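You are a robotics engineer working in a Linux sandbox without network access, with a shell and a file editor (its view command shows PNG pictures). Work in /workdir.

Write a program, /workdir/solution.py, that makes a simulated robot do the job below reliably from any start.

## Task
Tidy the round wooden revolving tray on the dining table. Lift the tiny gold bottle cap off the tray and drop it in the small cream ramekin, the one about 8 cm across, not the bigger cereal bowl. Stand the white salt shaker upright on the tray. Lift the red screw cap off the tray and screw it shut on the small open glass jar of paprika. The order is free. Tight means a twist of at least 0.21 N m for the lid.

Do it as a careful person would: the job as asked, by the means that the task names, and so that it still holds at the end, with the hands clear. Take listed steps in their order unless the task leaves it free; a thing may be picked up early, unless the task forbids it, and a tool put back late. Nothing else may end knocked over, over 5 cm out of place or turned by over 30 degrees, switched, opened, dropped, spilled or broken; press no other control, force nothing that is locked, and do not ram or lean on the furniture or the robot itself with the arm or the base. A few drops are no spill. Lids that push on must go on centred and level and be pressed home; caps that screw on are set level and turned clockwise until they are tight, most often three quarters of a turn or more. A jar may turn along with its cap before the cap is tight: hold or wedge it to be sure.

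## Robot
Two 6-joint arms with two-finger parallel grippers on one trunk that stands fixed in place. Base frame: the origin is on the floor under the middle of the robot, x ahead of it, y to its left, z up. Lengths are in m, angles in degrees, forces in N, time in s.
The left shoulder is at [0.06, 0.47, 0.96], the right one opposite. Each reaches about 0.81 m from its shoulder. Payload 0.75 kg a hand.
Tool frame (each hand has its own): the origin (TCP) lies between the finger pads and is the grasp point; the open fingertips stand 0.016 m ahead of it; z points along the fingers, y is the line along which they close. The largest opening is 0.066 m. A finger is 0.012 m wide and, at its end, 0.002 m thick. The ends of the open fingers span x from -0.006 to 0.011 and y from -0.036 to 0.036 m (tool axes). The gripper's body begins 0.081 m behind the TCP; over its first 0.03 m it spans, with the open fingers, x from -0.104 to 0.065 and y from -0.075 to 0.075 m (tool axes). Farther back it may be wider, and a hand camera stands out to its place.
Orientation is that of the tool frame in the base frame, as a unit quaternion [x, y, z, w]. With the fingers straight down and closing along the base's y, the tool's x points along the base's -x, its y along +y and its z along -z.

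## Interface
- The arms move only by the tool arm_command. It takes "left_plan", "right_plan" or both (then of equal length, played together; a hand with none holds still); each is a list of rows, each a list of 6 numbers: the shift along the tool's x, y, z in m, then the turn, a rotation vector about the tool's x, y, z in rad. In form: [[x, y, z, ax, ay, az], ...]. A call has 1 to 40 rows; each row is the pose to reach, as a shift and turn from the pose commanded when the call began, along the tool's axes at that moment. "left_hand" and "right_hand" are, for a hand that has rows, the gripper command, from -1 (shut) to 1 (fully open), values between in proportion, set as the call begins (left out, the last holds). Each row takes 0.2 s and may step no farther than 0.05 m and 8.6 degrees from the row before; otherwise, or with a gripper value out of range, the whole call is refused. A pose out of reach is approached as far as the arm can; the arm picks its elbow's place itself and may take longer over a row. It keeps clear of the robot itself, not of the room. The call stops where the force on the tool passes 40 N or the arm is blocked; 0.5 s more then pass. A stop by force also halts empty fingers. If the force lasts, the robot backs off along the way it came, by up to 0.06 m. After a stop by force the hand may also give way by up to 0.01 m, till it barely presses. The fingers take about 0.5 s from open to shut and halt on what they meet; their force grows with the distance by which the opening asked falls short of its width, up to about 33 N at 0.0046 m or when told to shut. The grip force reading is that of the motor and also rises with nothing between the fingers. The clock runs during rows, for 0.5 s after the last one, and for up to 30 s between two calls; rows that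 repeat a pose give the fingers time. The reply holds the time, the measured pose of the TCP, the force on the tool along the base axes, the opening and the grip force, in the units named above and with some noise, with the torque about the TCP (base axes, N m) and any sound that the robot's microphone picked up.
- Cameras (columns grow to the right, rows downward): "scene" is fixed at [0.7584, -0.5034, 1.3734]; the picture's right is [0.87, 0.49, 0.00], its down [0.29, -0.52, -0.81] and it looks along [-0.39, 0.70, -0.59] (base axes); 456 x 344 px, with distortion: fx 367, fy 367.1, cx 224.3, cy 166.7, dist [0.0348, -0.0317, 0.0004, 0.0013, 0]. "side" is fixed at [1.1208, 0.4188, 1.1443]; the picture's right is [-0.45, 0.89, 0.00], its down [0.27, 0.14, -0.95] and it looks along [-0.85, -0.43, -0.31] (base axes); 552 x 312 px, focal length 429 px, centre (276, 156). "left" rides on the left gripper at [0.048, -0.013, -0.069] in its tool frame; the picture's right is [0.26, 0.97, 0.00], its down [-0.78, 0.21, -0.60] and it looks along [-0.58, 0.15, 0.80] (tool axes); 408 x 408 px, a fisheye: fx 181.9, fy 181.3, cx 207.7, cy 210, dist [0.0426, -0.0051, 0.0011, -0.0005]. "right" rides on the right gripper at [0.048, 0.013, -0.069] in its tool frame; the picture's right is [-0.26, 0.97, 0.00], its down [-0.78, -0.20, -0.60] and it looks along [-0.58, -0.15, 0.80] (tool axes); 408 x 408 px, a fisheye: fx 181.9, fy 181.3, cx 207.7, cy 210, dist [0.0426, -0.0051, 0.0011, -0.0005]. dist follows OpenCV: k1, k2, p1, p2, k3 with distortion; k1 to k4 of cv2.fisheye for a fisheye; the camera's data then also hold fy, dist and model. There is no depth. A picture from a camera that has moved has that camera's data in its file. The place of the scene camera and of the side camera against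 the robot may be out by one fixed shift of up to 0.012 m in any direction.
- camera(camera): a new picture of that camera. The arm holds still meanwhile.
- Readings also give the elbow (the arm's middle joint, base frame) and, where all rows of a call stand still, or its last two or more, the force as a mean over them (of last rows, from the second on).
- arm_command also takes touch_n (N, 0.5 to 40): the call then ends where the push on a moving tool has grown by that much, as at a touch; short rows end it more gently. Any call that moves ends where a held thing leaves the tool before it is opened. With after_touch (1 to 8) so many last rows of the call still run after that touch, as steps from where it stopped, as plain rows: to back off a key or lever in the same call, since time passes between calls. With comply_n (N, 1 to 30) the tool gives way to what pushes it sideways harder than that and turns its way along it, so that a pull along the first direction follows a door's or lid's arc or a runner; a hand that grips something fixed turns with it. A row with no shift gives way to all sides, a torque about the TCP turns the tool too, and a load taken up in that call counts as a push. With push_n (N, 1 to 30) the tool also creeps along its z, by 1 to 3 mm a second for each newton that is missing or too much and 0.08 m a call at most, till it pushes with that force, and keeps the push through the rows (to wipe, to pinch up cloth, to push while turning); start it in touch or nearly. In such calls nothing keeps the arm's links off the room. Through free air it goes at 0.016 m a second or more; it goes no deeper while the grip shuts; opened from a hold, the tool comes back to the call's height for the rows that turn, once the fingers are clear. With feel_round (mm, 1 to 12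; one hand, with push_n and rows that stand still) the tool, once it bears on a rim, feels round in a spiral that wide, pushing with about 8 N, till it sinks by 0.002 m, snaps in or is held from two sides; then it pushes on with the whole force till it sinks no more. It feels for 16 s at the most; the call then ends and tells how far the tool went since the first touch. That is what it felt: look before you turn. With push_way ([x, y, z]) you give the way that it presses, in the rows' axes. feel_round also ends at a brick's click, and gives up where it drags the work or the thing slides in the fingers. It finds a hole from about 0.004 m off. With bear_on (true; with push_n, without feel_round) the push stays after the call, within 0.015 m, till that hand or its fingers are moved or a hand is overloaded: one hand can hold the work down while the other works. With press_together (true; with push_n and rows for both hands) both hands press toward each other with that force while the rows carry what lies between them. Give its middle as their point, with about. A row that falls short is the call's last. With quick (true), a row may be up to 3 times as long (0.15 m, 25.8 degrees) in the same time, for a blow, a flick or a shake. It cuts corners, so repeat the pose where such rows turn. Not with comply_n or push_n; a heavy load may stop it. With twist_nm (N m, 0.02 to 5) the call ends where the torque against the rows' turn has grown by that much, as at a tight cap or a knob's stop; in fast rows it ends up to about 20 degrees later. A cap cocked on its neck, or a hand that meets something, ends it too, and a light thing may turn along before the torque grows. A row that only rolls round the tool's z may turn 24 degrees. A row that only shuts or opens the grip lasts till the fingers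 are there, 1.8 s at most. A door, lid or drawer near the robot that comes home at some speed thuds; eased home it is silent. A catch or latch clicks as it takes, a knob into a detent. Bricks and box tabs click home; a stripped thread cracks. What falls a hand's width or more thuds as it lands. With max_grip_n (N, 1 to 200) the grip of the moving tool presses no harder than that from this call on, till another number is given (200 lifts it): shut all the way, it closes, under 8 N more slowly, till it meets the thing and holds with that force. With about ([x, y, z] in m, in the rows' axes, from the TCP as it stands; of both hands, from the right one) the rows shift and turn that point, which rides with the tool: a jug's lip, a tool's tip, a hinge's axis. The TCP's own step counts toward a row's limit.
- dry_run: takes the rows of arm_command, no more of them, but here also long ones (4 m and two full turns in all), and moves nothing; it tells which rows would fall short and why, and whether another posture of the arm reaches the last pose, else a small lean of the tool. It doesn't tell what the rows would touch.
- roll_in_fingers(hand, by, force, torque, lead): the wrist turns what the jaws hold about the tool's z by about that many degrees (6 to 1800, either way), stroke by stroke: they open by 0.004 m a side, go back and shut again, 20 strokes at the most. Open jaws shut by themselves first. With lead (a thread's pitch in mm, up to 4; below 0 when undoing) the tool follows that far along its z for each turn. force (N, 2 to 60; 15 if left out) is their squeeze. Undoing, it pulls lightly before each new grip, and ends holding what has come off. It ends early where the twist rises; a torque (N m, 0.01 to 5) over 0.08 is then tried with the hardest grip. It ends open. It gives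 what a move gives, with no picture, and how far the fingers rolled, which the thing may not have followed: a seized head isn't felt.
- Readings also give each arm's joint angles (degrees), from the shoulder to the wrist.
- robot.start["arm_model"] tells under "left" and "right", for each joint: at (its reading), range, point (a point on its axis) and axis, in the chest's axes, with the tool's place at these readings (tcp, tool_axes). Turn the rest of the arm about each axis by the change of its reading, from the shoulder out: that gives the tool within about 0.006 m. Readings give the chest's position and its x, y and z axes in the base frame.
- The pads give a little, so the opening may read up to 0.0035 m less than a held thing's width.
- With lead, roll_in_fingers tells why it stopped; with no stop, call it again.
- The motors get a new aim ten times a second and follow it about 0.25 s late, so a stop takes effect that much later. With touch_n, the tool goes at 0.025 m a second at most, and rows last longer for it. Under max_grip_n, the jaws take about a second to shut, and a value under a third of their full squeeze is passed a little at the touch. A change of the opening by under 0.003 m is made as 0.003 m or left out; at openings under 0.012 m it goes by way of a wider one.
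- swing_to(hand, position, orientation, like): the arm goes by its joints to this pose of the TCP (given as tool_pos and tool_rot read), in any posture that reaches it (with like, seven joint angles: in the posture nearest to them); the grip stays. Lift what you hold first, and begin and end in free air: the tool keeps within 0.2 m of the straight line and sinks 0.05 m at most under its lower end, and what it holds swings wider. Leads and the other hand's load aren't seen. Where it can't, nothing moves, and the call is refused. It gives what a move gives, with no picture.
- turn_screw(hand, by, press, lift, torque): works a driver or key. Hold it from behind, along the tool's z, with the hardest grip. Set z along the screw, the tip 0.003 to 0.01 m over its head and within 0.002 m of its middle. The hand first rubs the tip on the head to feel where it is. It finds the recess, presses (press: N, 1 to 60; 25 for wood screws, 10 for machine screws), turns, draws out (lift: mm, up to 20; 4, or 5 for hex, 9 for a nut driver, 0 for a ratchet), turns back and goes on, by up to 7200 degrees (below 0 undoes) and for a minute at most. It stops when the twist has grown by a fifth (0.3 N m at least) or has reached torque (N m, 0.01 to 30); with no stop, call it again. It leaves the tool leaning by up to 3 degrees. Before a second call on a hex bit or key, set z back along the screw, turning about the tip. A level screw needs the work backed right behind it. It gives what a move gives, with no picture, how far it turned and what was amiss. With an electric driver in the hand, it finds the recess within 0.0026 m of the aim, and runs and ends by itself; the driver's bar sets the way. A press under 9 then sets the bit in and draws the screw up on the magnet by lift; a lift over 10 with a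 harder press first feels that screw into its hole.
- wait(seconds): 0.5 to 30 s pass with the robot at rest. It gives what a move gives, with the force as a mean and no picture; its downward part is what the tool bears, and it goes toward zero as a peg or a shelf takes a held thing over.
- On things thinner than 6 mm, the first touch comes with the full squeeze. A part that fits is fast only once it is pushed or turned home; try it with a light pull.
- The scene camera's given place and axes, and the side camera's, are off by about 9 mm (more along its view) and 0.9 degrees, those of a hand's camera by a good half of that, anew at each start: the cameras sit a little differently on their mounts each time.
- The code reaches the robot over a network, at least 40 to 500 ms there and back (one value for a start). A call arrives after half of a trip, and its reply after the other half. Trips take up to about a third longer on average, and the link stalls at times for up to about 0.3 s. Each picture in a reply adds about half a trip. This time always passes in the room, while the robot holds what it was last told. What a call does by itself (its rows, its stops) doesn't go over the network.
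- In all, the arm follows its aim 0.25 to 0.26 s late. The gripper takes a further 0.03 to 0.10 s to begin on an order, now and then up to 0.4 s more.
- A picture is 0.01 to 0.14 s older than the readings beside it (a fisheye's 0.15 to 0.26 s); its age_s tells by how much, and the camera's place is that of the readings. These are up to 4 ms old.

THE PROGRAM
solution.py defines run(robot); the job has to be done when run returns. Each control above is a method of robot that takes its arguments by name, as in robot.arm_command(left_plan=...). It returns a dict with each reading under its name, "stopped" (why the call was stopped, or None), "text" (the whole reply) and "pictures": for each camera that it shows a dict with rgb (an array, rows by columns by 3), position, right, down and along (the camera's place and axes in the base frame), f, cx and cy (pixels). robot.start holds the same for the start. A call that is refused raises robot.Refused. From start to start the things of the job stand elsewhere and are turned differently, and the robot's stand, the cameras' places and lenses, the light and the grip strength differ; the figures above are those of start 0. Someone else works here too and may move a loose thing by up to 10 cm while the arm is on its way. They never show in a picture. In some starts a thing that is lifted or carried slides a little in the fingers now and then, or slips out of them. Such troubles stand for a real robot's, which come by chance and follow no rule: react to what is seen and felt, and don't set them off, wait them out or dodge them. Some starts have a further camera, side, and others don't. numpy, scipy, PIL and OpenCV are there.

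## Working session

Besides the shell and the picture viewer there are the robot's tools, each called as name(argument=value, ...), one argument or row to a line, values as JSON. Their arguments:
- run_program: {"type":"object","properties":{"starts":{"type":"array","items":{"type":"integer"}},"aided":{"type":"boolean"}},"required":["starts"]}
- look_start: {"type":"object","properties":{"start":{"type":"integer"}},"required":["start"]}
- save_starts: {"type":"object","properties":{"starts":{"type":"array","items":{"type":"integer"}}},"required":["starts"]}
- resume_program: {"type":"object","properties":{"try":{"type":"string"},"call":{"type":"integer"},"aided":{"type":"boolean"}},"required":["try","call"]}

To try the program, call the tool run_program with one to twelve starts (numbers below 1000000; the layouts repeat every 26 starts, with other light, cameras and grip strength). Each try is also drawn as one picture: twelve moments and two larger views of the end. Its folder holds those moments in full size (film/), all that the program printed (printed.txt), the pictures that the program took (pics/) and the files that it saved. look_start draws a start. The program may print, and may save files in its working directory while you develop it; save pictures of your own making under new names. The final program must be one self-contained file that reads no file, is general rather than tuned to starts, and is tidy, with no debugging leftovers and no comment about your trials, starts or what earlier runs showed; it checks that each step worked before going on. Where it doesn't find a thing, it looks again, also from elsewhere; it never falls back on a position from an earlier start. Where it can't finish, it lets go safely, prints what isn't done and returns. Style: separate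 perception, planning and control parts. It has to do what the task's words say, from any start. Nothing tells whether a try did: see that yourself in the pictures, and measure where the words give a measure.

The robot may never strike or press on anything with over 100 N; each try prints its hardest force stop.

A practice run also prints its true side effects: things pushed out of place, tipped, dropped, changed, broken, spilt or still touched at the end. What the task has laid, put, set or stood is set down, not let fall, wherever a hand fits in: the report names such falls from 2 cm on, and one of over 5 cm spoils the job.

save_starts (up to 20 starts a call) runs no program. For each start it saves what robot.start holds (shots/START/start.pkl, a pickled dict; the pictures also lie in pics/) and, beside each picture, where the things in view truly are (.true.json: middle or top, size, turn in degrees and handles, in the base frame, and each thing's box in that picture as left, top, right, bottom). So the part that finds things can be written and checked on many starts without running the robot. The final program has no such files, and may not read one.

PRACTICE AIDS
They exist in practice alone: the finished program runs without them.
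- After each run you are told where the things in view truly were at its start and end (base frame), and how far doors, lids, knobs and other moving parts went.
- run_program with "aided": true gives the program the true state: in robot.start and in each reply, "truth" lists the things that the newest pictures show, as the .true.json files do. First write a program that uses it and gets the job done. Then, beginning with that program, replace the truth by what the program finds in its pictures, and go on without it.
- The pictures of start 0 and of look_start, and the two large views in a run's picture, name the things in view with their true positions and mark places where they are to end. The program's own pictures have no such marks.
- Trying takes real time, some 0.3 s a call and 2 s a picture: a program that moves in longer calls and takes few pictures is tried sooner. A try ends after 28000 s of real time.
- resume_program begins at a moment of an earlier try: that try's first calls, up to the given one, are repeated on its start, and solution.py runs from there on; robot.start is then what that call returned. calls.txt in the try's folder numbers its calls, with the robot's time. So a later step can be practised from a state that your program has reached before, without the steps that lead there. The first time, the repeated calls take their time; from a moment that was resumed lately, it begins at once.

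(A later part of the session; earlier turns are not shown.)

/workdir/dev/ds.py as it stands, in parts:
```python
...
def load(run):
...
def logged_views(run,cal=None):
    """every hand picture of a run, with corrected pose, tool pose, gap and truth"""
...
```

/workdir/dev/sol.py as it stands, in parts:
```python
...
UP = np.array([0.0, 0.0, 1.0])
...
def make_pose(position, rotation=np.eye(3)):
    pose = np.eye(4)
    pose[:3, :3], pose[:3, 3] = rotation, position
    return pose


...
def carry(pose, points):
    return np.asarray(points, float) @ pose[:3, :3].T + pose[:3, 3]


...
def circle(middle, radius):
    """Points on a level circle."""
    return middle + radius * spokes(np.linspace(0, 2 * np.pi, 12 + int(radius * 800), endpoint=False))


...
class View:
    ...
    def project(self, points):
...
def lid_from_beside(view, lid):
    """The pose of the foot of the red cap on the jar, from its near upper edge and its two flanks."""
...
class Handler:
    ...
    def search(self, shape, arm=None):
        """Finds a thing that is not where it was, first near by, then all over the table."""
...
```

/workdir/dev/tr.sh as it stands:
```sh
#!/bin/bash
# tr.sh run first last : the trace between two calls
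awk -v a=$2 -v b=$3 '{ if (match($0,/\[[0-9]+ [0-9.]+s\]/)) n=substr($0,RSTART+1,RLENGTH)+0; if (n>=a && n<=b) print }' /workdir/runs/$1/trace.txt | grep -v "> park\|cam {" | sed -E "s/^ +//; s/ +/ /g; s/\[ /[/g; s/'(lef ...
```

View /workdir/runs/025_start7/film.png

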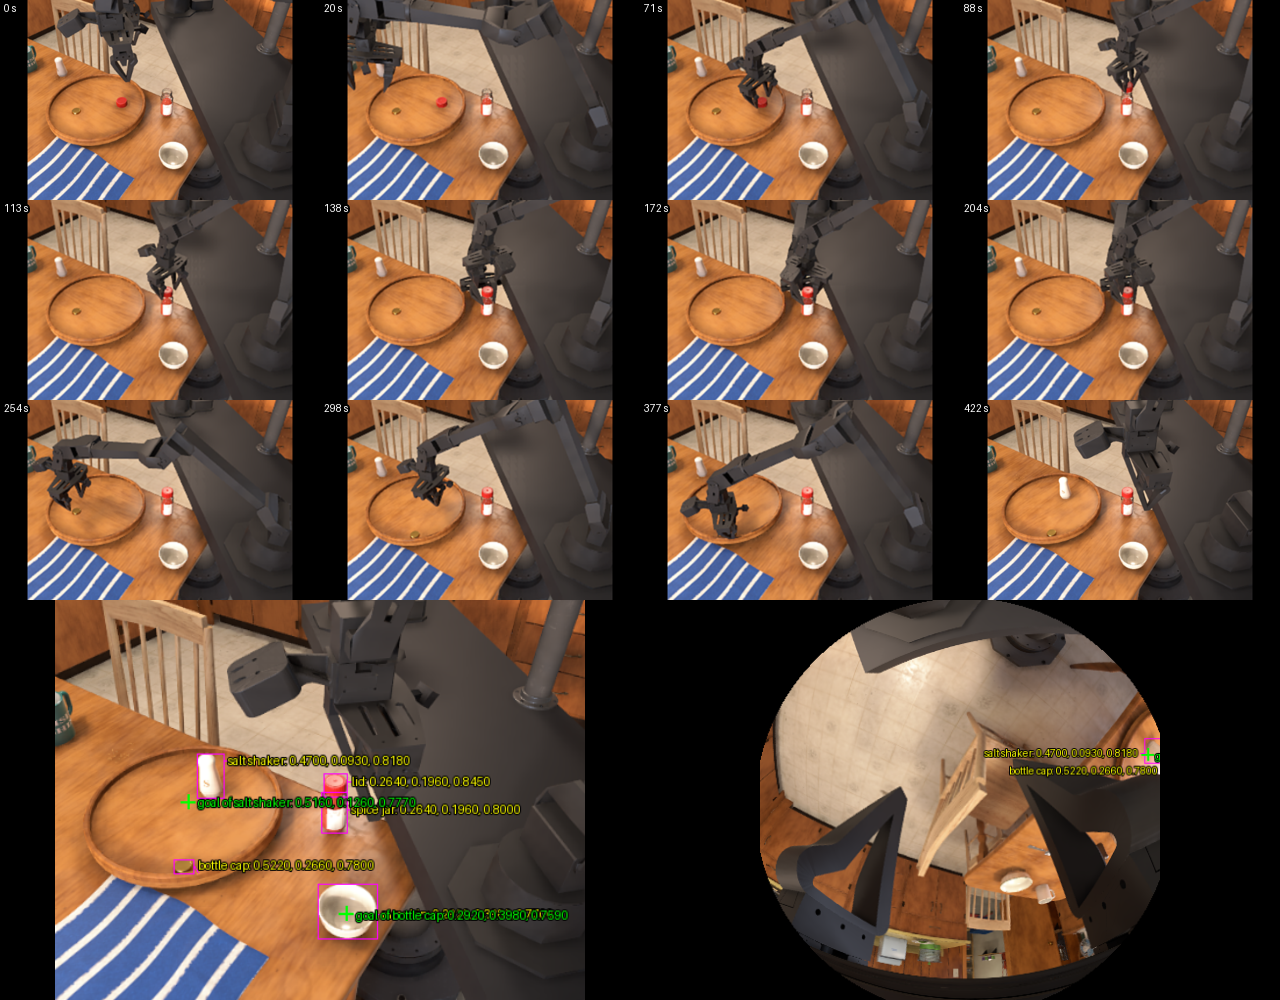

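```bash
cd /workdir; cat > /tmp/tl.py <<'E'
import pickle,sys,numpy as np
D=pickle.load(open(f'/workdir/runs/{sys.argv[1]}/log.pkl','rb'))
names=sys.argv[2:]
last={}
for i,(n,kw,r) in enumerate(D['log']):
    for t in r.get('truth') or []:
        if any(x in t['name'] for x in names):
            p=np.array(t.get('centre',t.get('top')))*1000; k=t['name']; tu=t.get('turn',t.get('turned',t.get('turn_deg')))
            if k not in last or np.linalg.norm(p-last[k][0])>1.5 or (tu is not None and abs(tu-last[k][1])>3):
                print(i,'%.0fs'%r.get('time',0),k,p.round(1),tu); last[k]=(p,tu)
E
cp /tmp/tl.py dev/tl.py; python3 dev/tl.py 025_start7 'middle of' 'bottle cap' 'jar'; dev/tr.sh 025_start7 60 135 140
```

```text
0 0s bottle cap [573. 155. 780.] None
0 0s middle of the revolving tray [501. 135. 777.] None
0 0s spice jar [266. 197. 800.] None
39 77s bottle cap [572. 157. 780.] None
77 134s spice jar [264. 196. 800.] None
167 265s bottle cap [641. 135. 780.] None
169 268s bottle cap [642. 139. 780.] None
170 270s bottle cap [641. 145. 780.] None
184 296s bottle cap [512. 274. 780.] None
196 313s bottle cap [514. 274. 780.] None
197 319s middle of the revolving tray [502. 133. 777.] None
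199 321s bottle cap [515. 272. 780.] None
213 348s bottle cap [519. 271. 780.] None
213 348s middle of the revolving tray [502. 131. 777.] None
214 349s middle of the revolving tray [512. 129. 777.] None
228 371s bottle cap [521. 270. 780.] None
229 377s bottle cap [522. 267. 780.] None
229 377s middle of the revolving tray [512. 126. 777.] None
230 378s middle of the revolving tray [515. 126. 777.] None
[60 106.3s] arm2 l p[259.8 200.1 113.7] t-0 y0 l0 F[1 -2 6] T-0.02 g37.6 
[61 107.5s] arm2 l p[259.7 200.3 110.6] t-0 y0 l0 F[1 -1 7] T-0.03 g37.6 
[62 108.7s] arm2 l p[260. 200. 107.6] t-0 y0 l0 F[1 -2 6] T-0.04 g37.6 
[63 109.8s] arm2 l p[260.2 200.2 105.5] t-0 y0 l0 F[0 0 11] T0.03 g37.6 
[64 111.0s] arm2 l p[260.7 199. 105.6] t0 y0 l0 F[3 -3 19] T-0.10 g37.6 
> withdraw(left)
[65 113.2s] arm2 {h: 1.0} l p[260.6 199. 105.6] t0 y0 l0 F[-2 2 -1] T0.03 g65.6 
[66 115.2s] arm6 l p[258.8 198.6 167.8] t1 y1 l0 F[1 0 -9] T0.06 g65.6 
> hold_jar()
= station(12) -> Choice(8 right t85 y20)
> travel(left P[310. 470. 330.])
[67 118.5s] arm12 l p[307.3 469.1 330.6] t0 y-0 l-1 F[2 -2 -8] T0.05 g65.6 
[68 122.1s] swi {'hand': 'right'} r p[267. 145.4 210.8] t84 y21 l0 F[-7 -14 4] T-0.11 g66.0 
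[69 123.2s] arm2 {h: 0.82} r p[266.4 146.4 211.9] t84 y21 l0 F[-3 -7 5] T0.09 g60.0 
[70 125.6s] arm8 r p[263.7 147.4 95.8] t85 y21 l0 F[-5 -13 8] T0.05 g60.0 
= lid_from_beside(P[262.9 197.7 88. ]) -> P[265. 203. 96.2]
[72 127.5s] arm3 r p[267.6 165.9 98.6] t85 y21 l0 F[-7 -16 8] T-0.06 g60.0 
[73 129.1s] arm4 r p[266. 181.7 85.3] t85 y21 l-0 F[-7 -18 8] T0.06 g60.0 
[74 130.5s] arm3 r p[265.6 194.5 76.8] t85 y20 l-0 F[-7 -18 9] T-0.09 g60.0 
[75 131.8s] arm3 r p[263.8 202.5 72.2] t85 y20 l0 F[-8 -18 10] T-0.04 g60.0 
[76 132.9s] arm1 r p[263.3 202.6 71.2] t85 y20 l0 F[0 2 0] T-0.08 g60.0 
[77 134.3s] arm2 {h: -1.0} r p[263.1 202.5 71. ] t85 y21 l0 F[-5 -8 4] T-0.11 g38.0 
= hold_jar -> right
> screw(left right)
= screwing_stroke(left [262.9 197.7 0. ] right) -> (2.793 1.745)
> travel(left P[262.9 197.7 149. ])
[78 138.3s] arm16 l p[264.4 199. 146.6] t0 y160 l0 F[-6 10 1] T-0.12 g65.6 
[79 139.5s] arm2 {h: 0.64} l p[263.9 197.8 146.6] t0 y160 l-0 F[-5 8 1] T-0.02 g53.6 
[81 141.6s] arm4 l p[260. 199.7 126.1] t-0 y160 l-0 F[2 -1 5] T-0.03 g53.6 
[82 143.0s] arm3 l p[259.8 198.5 116.6] t-0 y160 l-0 F[2 0 6] T-0.07 g53.6 
[83 144.4s] arm3 l p[258.1 198.1 108.5] t0 y160 l-0 F[2 0 6] T-0.07 g53.6 
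[84 145.8s] arm2 {h: -1.0} l p[259.2 199. 108.1] t0 y159 l-0 F[2 1 6] T-0.10 g37.8 
[85 146.9s] arm1 l p[259.4 199. 108. ] t-0 y159 l-0 F[1 5 15] T-0.10 g37.8 
[86 148.0s] arm2 l p[260. 198.8 107.9] t-0 y144 l-0 F[4 0 19] T0.12 g37.8 
[87 149.2s] arm2 l p[260.2 198.8 107.7] t0 y129 l-0 F[4 2 16] T0.11 g37.8 
[88 150.4s] arm2 l p[260.4 198.7 107.6] t0 y112 l-0 F[4 0 16] T0.11 g37.8 
[89 151.6s] arm2 l p[260.4 198.5 107.5] t0 y96 l-0 F[2 5 13] T-0.03 g37.8 
[90 152.5s] arm1 l p[260.5 198.5 107.6] t0 y96 l-0 F[-2 2 -4] T-0.11 g37.8 
[91 153.9s] arm2 {h: 0.64} l p[260.5 198.6 107.6] t0 y97 l-0 F[1 0 -1] T0.05 g53.8 
[92 155.5s] arm4 l p[260.9 197.8 129.6] t0 y97 l-0 F[0 0 -9] T-0.04 g53.8 
[93 158.3s] arm10 l p[257. 197. 145.8] t-0 y160 l0 F[2 -2 -8] T-0.00 g53.8 
[95 160.1s] arm3 l p[258.8 198. 126.1] t0 y160 l0 F[0 -2 6] T0.05 g53.8 
[96 161.5s] arm3 l p[259. 197.8 116.7] t0 y160 l0 F[1 -2 6] T0.01 g53.8 
[97 162.9s] arm3 l p[258.2 198.6 106.4] t0 y160 l-0 F[2 -3 4] T-0.03 g53.8 
[98 164.3s] arm2 {h: -1.0} l p[258.8 199.5 105.7] t0 y159 l-0 F[2 -2 5] T-0.06 g37.7 
[99 165.3s] arm1 l p[259.2 199.4 105.6] t0 y159 l-0 F[4 -1 16] T0.01 g37.7 
[100 166.5s] arm2 l p[259.7 199.3 105.4] t-0 y144 l-0 F[2 1 15] T0.09 g37.7 
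[101 167.7s] arm2 l p[260. 199.3 105.3] t0 y128 l-0 F[2 1 8] T-0.04 g37.7 
[102 168.9s] arm2 l p[260.1 199.3 105.3] t0 y112 l-0 F[1 2 7] T0.10 g37.7 
[103 170.0s] arm2 l p[260.2 199. 105.2] t0 y96 l-0 F[1 0 8] T0.05 g37.7 
[104 171.0s] arm1 l p[260.1 198.9 105.2] t0 y96 l-0 F[3 -5 0] T-0.12 g37.7 
[105 172.4s] arm2 {h: 0.64} l p[260.1 199. 105. ] t0 y96 l-0 F[2 -5 0] T-0.02 g53.7 
[106 174.0s] arm4 l p[259.3 200.4 130.3] t0 y96 l-0 F[0 1 -10] T-0.03 g53.7 
[107 176.8s] arm10 l p[257.4 197.7 143.8] t-0 y160 l0 F[0 0 -10] T-0.06 g53.7 
[109 178.6s] arm3 l p[257.2 199.6 125.3] t0 y160 l-0 F[2 -1 6] T0.01 g53.7 
[110 180.1s] arm3 l p[257. 198.1 116.1] t-0 y160 l0 F[1 -2 6] T-0.09 g53.7 
[111 181.5s] arm3 l p[257.8 198.4 107. ] t-0 y160 l-0 F[2 -2 6] T0.10 g53.7 
[112 183.3s] arm2 {h: -1.0} l p[258.6 198.9 106.5] t-0 y160 l-0 F[-3 6 4] T0.03 g38.0 
[113 184.3s] arm1 l p[258.8 198.8 106.4] t-0 y160 l-0 F[-1 2 16] T-0.01 g38.0 
[114 185.5s] arm2 l p[259.1 198.9 106.1] t0 y144 l-0 F[-2 3 14] T0.01 g38.0 
[115 186.7s] arm2 l p[259.5 198.9 105.9] t0 y128 l-0 F[-3 6 13] T-0.04 g38.0 
[116 187.8s] arm2 l p[259.6 198.6 106.1] t0 y112 l-0 F[1 2 12] T0.13 g38.0 
[117 189.0s] arm2 l p[259.8 198.3 105.8] t0 y96 l-0 F[-1 5 12] T0.10 g38.0 
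[118 190.2s] arm1 l p[260.1 198.5 106.3] t0 y96 l-0 F[0 0 -1] T-0.05 g38.0 
[119 191.6s] arm2 {h: 0.64} l p[260.4 198.2 106.1] t0 y96 l-0 F[-1 -2 1] T-0.02 g53.9 
[120 193.1s] arm4 l p[260.5 198.4 130.7] t0 y96 l-0 F[0 1 -9] T-0.07 g53.9 
[121 195.9s] arm10 l p[258.1 196.2 145.8] t-0 y160 l0 F[4 -5 -5] T-0.07 g53.9 
[123 198.0s] arm4 l p[259. 196.9 124.6] t0 y160 l-0 F[0 -2 6] T0.02 g53.9 
[124 199.4s] arm3 l p[259.4 196.5 114.4] t0 y160 l-0 F[0 -2 6] T-0.02 g53.9 
[125 200.7s] arm3 l p[259.9 196.8 106.9] t0 y160 l-0 F[0 -3 6] T-0.02 g53.9 
[126 202.6s] arm2 {h: -1.0} l p[260.2 196.8 106.4] t0 y160 l0 F[0 1 5] T-0.00 g37.5 
[127 203.6s] arm1 l p[260.3 196.7 106.2] t0 y160 l0 F[0 0 17] T0.02 g37.5 
[128 204.8s] arm2 l p[260.5 196.7 106.1] t-0 y144 l-0 F[2 -1 19] T0.04 g37.5 
[129 205.9s] arm2 l p[260.4 196.7 105.8] t-0 y129 l-0 F[1 1 18] T0.08 g37.5 
[130 207.1s] arm2 l p[260.1 197.1 105.7] t-0 y113 l-0 F[-1 2 17] T-0.01 g37.5 
[131 208.4s] arm2 l p[260.2 197. 105.5] t-0 y97 l-0 F[0 -1 16] T0.22 g37.5 
[132 209.4s] arm1 l p[260.2 197.1 105.5] t-0 y97 l-0 F[2 -4 2] T0.03 g37.5 
[133 210.7s] arm2 {h: 0.64} l p[260.2 197.1 105.5] t-0 y97 l-0 F[3 -6 -1] T-0.05 g54.5 
[134 212.3s] arm4 l p[259.7 197.7 129.8] t-0 y97 l0 F[0 0 -10] T-0.03 g54.5 
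[135 215.1s] arm10 l p[258.8 197. 144.2] t-0 y160 l-0 F[0 0 -8] T0.01 g54.5 
```

```bash
cd /workdir; rm -f /tmp/*.png; ls runs/025_start7/pics | tr '\n' ' ' | cut -c1-900; echo; ls runs/025_start7/film; cat dev/mont.py | head -30; cat dev/ds.py
```

```text
000_left.json 000_left.png 000_right.json 000_right.png 000_scene.json 000_scene.png 000_side.json 000_side.png 003_left.json 003_left.png 005_right.json 005_right.png 007_left.json 007_left.png 008_right.json 008_right.png 011_left.json 011_left.png 012_right.json 012_right.png 014_left.json 014_left.png 015_right.json 015_right.png 018_left.json 018_left.png 019_right.json 019_right.png 021_left.json 021_left.png 022_right.json 022_right.png 025_left.json 025_left.png 026_right.json 026_right.png 028_left.json 028_left.png 029_right.json 029_right.png 032_left.json 032_left.png 033_right.json 033_right.png 036_left.json 036_left.png 038_left.json 038_left.png 052_left.json 052_left.png 064_left.json 064_left.png 086_right.json 086_right.png 097_left.json 097_left.png 113_left.json 113_left.png 129_left.json 129_left.png 145_left.json 145_left.png 161_left.json 161_left.png 182_left.jso

00_0s.png
01_20s.png
02_71s.png
03_88s.png
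04_113s.png
05_138s.png
06_172s.png
07_204s.png
08_254s.png
09_298s.png
10_377s.png
11_422s.png
import sys, cv2, numpy as np, os
out=sys.argv[1]; nc=int(sys.argv[2]); sc=float(sys.argv[3]); fs=sys.argv[4:]
ims=[]
for f in fs:
    im=cv2.imread(f)
    if sc!=1: im=cv2.resize(im,None,fx=sc,fy=sc,interpolation=cv2.INTER_CUBIC if sc>1 else cv2.INTER_AREA)
    cv2.putText(im,os.path.basename(f)[:-4],(3,14),0,0.5,(0,255,0),1); ims.append(im)
H=max(i.shape[0] for i in ims); W=max(i.shape[1] for i in ims)
nr=(len(ims)+nc-1)//nc
o=np.zeros((H*nr,W*nc,3),np.uint8)
for k,i in enumerate(ims): o[k//nc*H:k//nc*H+i.shape[0],k%nc*W:k%nc*W+i.shape[1]]=i
cv2.imwrite(out,o)
import pickle,glob,sys,numpy as np,cv2
sys.path.insert(0,'/workdir/dev')
from sol import *
np.set_printoptions(precision=2,suppress=True,linewidth=200)
def mk(d):
    v=View.__new__(View); v.__dict__.update(d); return v
def prep(v,gap=0.066):
    v.clear=np.ones(v.rgb.shape[:2],np.uint8); v.hide_hand(v.tool,gap)
def load(run):
    D=pickle.load(open(f'/workdir/runs/{run}/log.pkl','rb')); st=D['log'][0][2]
    chest=np.array(st['chest position']); cal=Calibration({s:Chain(st['arm_model'][s],chest) for s in SIDES}); cal.values=D['values']
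    sv=[]
    for s,q,d in D['shots']:
        v=mk(dict(d)); v.pose=cal.camera_pose(s,q,v.pose); v.side=s; v.tool=cal.tool_pose(s,q); prep(v); sv.append(v)
    cu=[]
    for n,s,p,d,t in D.get('views',[]):
        v=mk(d); v.side=s; v.tool=p; v.name=n; v.truth=t; prep(v); cu.append(v)
    return dict(cal=cal,survey=sv,close=cu,truth=D.get('truth0'),start=st,D=D)
RUNS=sorted(r.split('/')[-1] for r in glob.glob('/workdir/runs/018_*') if '.' not in r.split('/')[-1])
def logged_views(run,cal=None):
    """every hand picture of a run, with corrected pose, tool pose, gap and truth"""
    D=pickle.load(open(f'/workdir/runs/{run}/log.pkl','rb')); st=dict(D['log'][0][2]); chest=np.array(st['chest position'])
    cal=Calibration({s:Chain(st['arm_model'][s],chest) for s in SIDES}); cal.values=D['values']; out=[]; T={}
    for i,(n,kw,r) in enumerate(D['log']):
        st.update(r)
        for t in r.get('truth') or []: T[t['name']]=t
        if n=='camera' and kw['camera'] in SIDES:
            s=kw['camera']; ch=cal.chains[s]; q=ch.blend(make_pose(st[s+'_tool_pos'],Rotation.from_quat(st[s+'_tool_rot']).as_matrix()),np.array(st[s+'_joint angles'])[ch.index]*DEG)
            v=View(r['pictures'][s]); v.pose=cal.camera_pose(s,q,v.pose); v.tool=cal.tool_pose(s,q); v.gap=st[s+'_finger_gap']; v.hide_hand(v.tool,v.gap); v.call=i; v.side=s; v.truth=dict(T); out.append(v)
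    return out
```

```bash
cd /workdir; grep -n "hold_jar\|lid_from_beside\|station\|screwing_stroke\|shift_jar" runs/025_start3/trace.txt | cut -c1-150; n=$(grep -n "> hold_jar" runs/025_start3/trace.txt | head -1 | cut -d: -f1); sed -n "$n,+75p" runs/025_start3/trace.txt | grep -v "> park\|cam {" | sed -E "s/^ +//; s/ +/ /g; s/\[ /[/g" | cut -c1-120
```

```text
91: > hold_jar()
92:  = station(12) -> Choice(6 left t85 y-5)
100:  = lid_from_beside(P[340.7 -52.1  88. ]) -> P[350.7 -67.1  83.7]
107: = hold_jar -> left
109:  = screwing_stroke(right [340.7 -52.1   0. ] left) -> (1.571 0.349)
> hold_jar()
= station(12) -> Choice(6 left t85 y-5)
> travel(right P[310. -470. 330.])
[58 93.2s] arm17 r p[307.3 -467.1 334.5] t1 y-0 l1 F[14 2 6] T-0.02 g65.9 
[59 96.7s] swi {'hand': 'left'} l p[322.8 -6.6 218.5] t84 y-5 l0 F[2 -3 7] T-0.06 g66.0 
[60 97.7s] arm2 {'left_hand': 0.82} l p[320.9 -7.1 217.6] t84 y-6 l0 F[-1 -2 7] T0.00 g60.0 
[61 99.9s] arm8 l p[312.8 -8.1 86.2] t83 y-6 l-0 F[-3 6 9] T-0.02 g60.0 
= lid_from_beside(P[340.7 -52.1 88. ]) -> P[350.7 -67.1 83.7]
[63 101.5s] arm4 l p[329.5 -36.5 85.3] t85 y-6 l-0 F[-6 11 8] T-0.03 g60.0 
[64 102.7s] arm3 l p[338.2 -50.2 75.3] t85 y-6 l-0 F[-5 11 8] T0.03 g60.0 
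[65 103.8s] arm3 l p[343.6 -61. 66.8] t85 y-6 l0 F[-6 11 9] T0.01 g60.0 
[66 105.0s] arm3 l p[348.1 -67.1 61.5] t85 y-5 l-0 F[-6 12 9] T-0.01 g60.0 
[67 105.8s] arm1 l p[345.3 -68.8 61.3] t85 y-5 l0 F[0 2 -1] T-0.02 g60.0 
[68 107.7s] arm2 {'left_hand': -1.0} l p[344.6 -69. 61.5] t85 y-6 l0 F[0 1 1] T0.02 g37.4 
= hold_jar -> left
> screw(right left)
= screwing_stroke(right [340.7 -52.1 0. ] left) -> (1.571 0.349)
> travel(right P[340.7 -52.1 149. ])
[69 112.5s] arm21 r p[341.8 -54. 144. ] t-0 y90 l0 F[-13 -20 -3] T-0.00 g65.9 
[70 113.7s] arm2 {'right_hand': 0.64} r p[341.3 -53.4 143.5] t-0 y90 l1 F[-12 -18 -2] T-0.05 g53.9 
[72 115.1s] arm3 r p[333.3 -57.1 123.1] t-0 y90 l1 F[14 20 -2] T0.08 g53.9 
[73 116.3s] arm3 r p[332.1 -56.8 117.5] t-0 y90 l-0 F[15 20 -2] T0.05 g53.9 
[74 117.5s] arm3 r p[331.4 -56. 107.4] t0 y89 l-0 F[0 0 5] T0.07 g53.9 
[75 118.7s] arm2 {'right_hand': -1.0} r p[331.5 -55.7 107.2] t0 y89 l-0 F[5 5 9] T0.05 g38.0 
[76 119.5s] arm1 r p[332.3 -55. 106.7] t0 y89 l-0 F[10 13 14] T-0.00 g37.8 
[77 120.5s] arm2 r p[332.6 -54.5 106.6] t0 y74 l-1 F[6 8 11] T0.08 g37.8 
[78 121.5s] arm2 r p[332.7 -54.3 106.4] t0 y58 l-1 F[8 10 11] T0.07 g37.8 
[79 122.5s] arm2 r p[332.9 -54.4 106.3] t1 y42 l-1 F[3 3 9] T0.16 g37.7 
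[80 123.2s] arm1 r p[332.9 -54.4 106.3] t1 y38 l-0 F[5 6 10] T0.17 g37.7 
[81 124.0s] arm1 r p[333.1 -54.2 106.2] t1 y34 l-0 F[6 7 11] T0.10 g37.7 
[82 125.0s] arm2 r p[333.5 -54.7 105.8] t1 y19 l-0 F[8 10 12] T0.14 g37.7 
[83 125.9s] arm1 r p[333.5 -54.6 105.8] t1 y18 l-0 F[9 13 4] T-0.08 g37.7 
[84 126.9s] arm2 {'right_hand': 0.64} r p[336.5 -55.7 106.2] t1 y19 l-1 F[13 14 3] T0.06 g53.4 
[85 128.3s] arm4 r p[336.4 -56.1 131.8] t1 y19 l-1 F[-1 -2 -10] T-0.10 g53.7 
[86 131.1s] arm11 r p[332.6 -55.6 145.2] t0 y90 l-0 F[0 -2 -10] T-0.05 g53.7 
[88 132.7s] arm3 r p[331.9 -56.1 124.2] t-0 y90 l0 F[-1 -4 2] T-0.00 g53.7 
[89 133.8s] arm3 r p[331.7 -56.5 115.7] t-0 y90 l0 F[2 4 7] T0.07 g53.7 
[90 135.1s] arm3 r p[331.3 -55.9 108.3] t0 y90 l0 F[4 4 6] T0.03 g53.7 
[91 136.8s] arm2 {'right_hand': -1.0} r p[331.3 -56.1 107.7] t0 y90 l-0 F[1 3 8] T0.09 g37.4 
[92 137.6s] arm1 r p[331.4 -56. 107.6] t0 y90 l-0 F[3 6 13] T0.07 g37.4 
[93 138.5s] arm2 r p[331.9 -55.4 107.6] t0 y75 l-0 F[6 9 14] T0.14 g37.4 
[94 139.5s] arm2 r p[332.1 -55.2 107.4] t1 y59 l-0 F[1 2 8] T0.11 g37.4 
[95 140.5s] arm2 r p[332.6 -54.9 107.2] t1 y43 l-0 F[2 2 8] T0.10 g37.4 
[96 141.6s] arm2 r p[332.9 -54.7 107. ] t1 y27 l-0 F[3 3 9] T0.10 g37.4 
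[97 142.4s] arm1 r p[332.9 -54.8 107. ] t1 y26 l0 F[5 5 -2] T-0.11 g37.4 
[98 143.6s] arm2 {'right_hand': 0.64} r p[334.6 -55.6 107.1] t1 y27 l-0 F[7 5 -2] T-0.06 g54.1 
[99 145.0s] arm4 r p[335.5 -55.1 132.6] t1 y26 l-0 F[-1 -1 -10] T0.00 g54.5 
[100 147.6s] arm10 r p[331.8 -55.8 144.3] t-0 y90 l0 F[1 1 -8] T-0.03 g54.5 
[102 149.0s] arm3 r p[331.2 -55.9 126.2] t-0 y90 l-0 F[3 4 6] T0.04 g54.5 
[103 150.1s] arm3 r p[331.2 -56.1 114.3] t-0 y90 l0 F[3 3 7] T0.10 g54.5 
[104 151.3s] arm3 r p[330.6 -56.8 107. ] t-0 y90 l0 F[2 3 6] T0.03 g54.5 
[105 153.0s] arm2 {'right_hand': -1.0} r p[330.8 -56.6 106.2] t-0 y90 l-0 F[3 5 9] T0.07 g38.2 
[106 153.8s] arm1 r p[331.1 -56.3 106. ] t-0 y90 l-0 F[4 6 14] T0.03 g38.2 
[107 154.8s] arm2 r p[331.4 -55.8 105.8] t0 y75 l-0 F[8 11 14] T0.15 g38.2 
[108 155.6s] arm1 r p[331.4 -55.8 105.7] t0 y71 l-0 F[5 6 12] T0.11 g38.1 
[109 156.6s] arm2 r p[331.5 -55.8 105.6] t0 y55 l-0 F[0 -2 8] T0.07 g38.1 
[110 157.6s] arm2 r p[331.7 -55.7 105.5] t0 y39 l-0 F[-1 -2 8] T0.07 g38.1 
[111 158.6s] arm2 r p[332. -55.7 105.4] t1 y23 l-0 F[5 7 10] T0.10 g38.1 
[112 159.4s] arm1 r p[332.1 -55.7 105.4] t1 y23 l-0 F[11 14 1] T0.01 g38.1 
[113 160.6s] arm2 {'right_hand': 0.64} r p[335. -57. 105.5] t1 y23 l-1 F[12 13 1] T0.01 g53.8 
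[114 161.9s] arm4 r p[334. -57.4 129.8] t1 y23 l-0 F[-1 -1 -9] T-0.02 g54.1 
[115 164.8s] arm11 r p[330.6 -56.1 144.4] t-0 y90 l0 F[-1 -1 -10] T-0.02 g54.1 
[117 166.3s] arm4 r p[331. -55.8 123.7] t-0 y90 l-0 F[3 5 6] T0.06 g54.1 
[118 167.5s] arm3 r p[331.8 -56.5 115.6] t-0 y90 l-0 F[2 4 5] T0.09 g54.1 
[119 168.8s] arm3 r p[332.6 -56.5 107. ] t0 y90 l0 F[2 2 6] T0.01 g54.0 
[120 170.5s] arm2 {'right_hand': -1.0} r p[332.9 -56.4 106.2] t0 y90 l-0 F[-2 -3 6] T0.07 g37.4 
[121 171.3s] arm1 r p[332.9 -56.4 106.2] t0 y90 l-0 F[0 0 10] T0.09 g37.4 
[122 172.2s] arm2 r p[333.3 -56.1 105.9] t0 y74 l-0 F[8 11 16] T0.15 g37.4 
[123 173.4s] arm2 r p[333.6 -55.8 105.6] t1 y58 l-0 F[5 6 13] T0.11 g37.4 
[124 174.4s] arm2 r p[333.6 -55.8 105.4] t1 y43 l-0 F[3 3 11] T0.29 g37.4 
```

```bash
cd /workdir; cat > dev/beside.py <<'E'
import sys; sys.path.insert(0,'/workdir/dev')
from ds import *
import re
ims=[]
for run in sys.argv[1:]:
    txt=open(f'/workdir/runs/{run}/trace.txt').read().split('\n'); V={v.call:v for v in logged_views(run)}
    for i,l in enumerate(txt):
        if 'lid_from_beside' in l:
            c=int(re.search(r'\[(\d+) ',txt[i-1]).group(1)); v=V[c]
            e=np.array([float(x) for x in re.search(r'P\[([^\]]*)\]',l).group(1).split()])/1000
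            lid=lid_from_beside(v,make_pose(e))
            tj=np.array(v.truth['spice jar']['centre'])-[0,0,.75] if 'spice jar' in v.truth else None
            print(run,c,'expected',e*1000,'fit',None if lid is None else lid[:3,3]*1000,'true jar',None if tj is None else tj*1000,'eye',v.eye*1000,'tool',v.tool[:3,3]*1000)
            S=5; cpx=v.project(e+[0,0,-0.015]); x0,y0=int(cpx[0]-60),int(cpx[1]-60)
            im=cv2.resize(np.ascontiguousarray(np.pad(v.rgb,((60,60),(60,60),(0,0)))[y0+60:y0+180,x0+60:x0+180,::-1]),None,fx=S,fy=S,interpolation=cv2.INTER_CUBIC)
            for P,col in ((make_pose(e),(255,0,0)),(lid,(0,255,0))):
                if P is None: continue
                for z in (0,0.018):
                    for p in v.project(carry(P,circle(z*UP,0.0195))): cv2.circle(im,tuple(np.round((p-[x0,y0]+.5)*S).astype(int)),1,col,-1)
            ims.append(im)
cv2.imwrite('/tmp/b.png',np.hstack(ims))
E
python3 dev/beside.py 025_start7 025_start3
```

```text
025_start7 71 expected [262.9 197.7  88. ] fit [265.   202.97  96.22] true jar [266. 196.  50.] eye [250.44  68.13  54.33] tool [263.67 147.39  95.76]
025_start3 62 expected [340.7 -52.1  88. ] fit [350.64 -67.01  83.75] true jar [341. -55.  50.] eye [272.25  52.08  51.04] tool [312.8   -8.14  86.2 ]
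```

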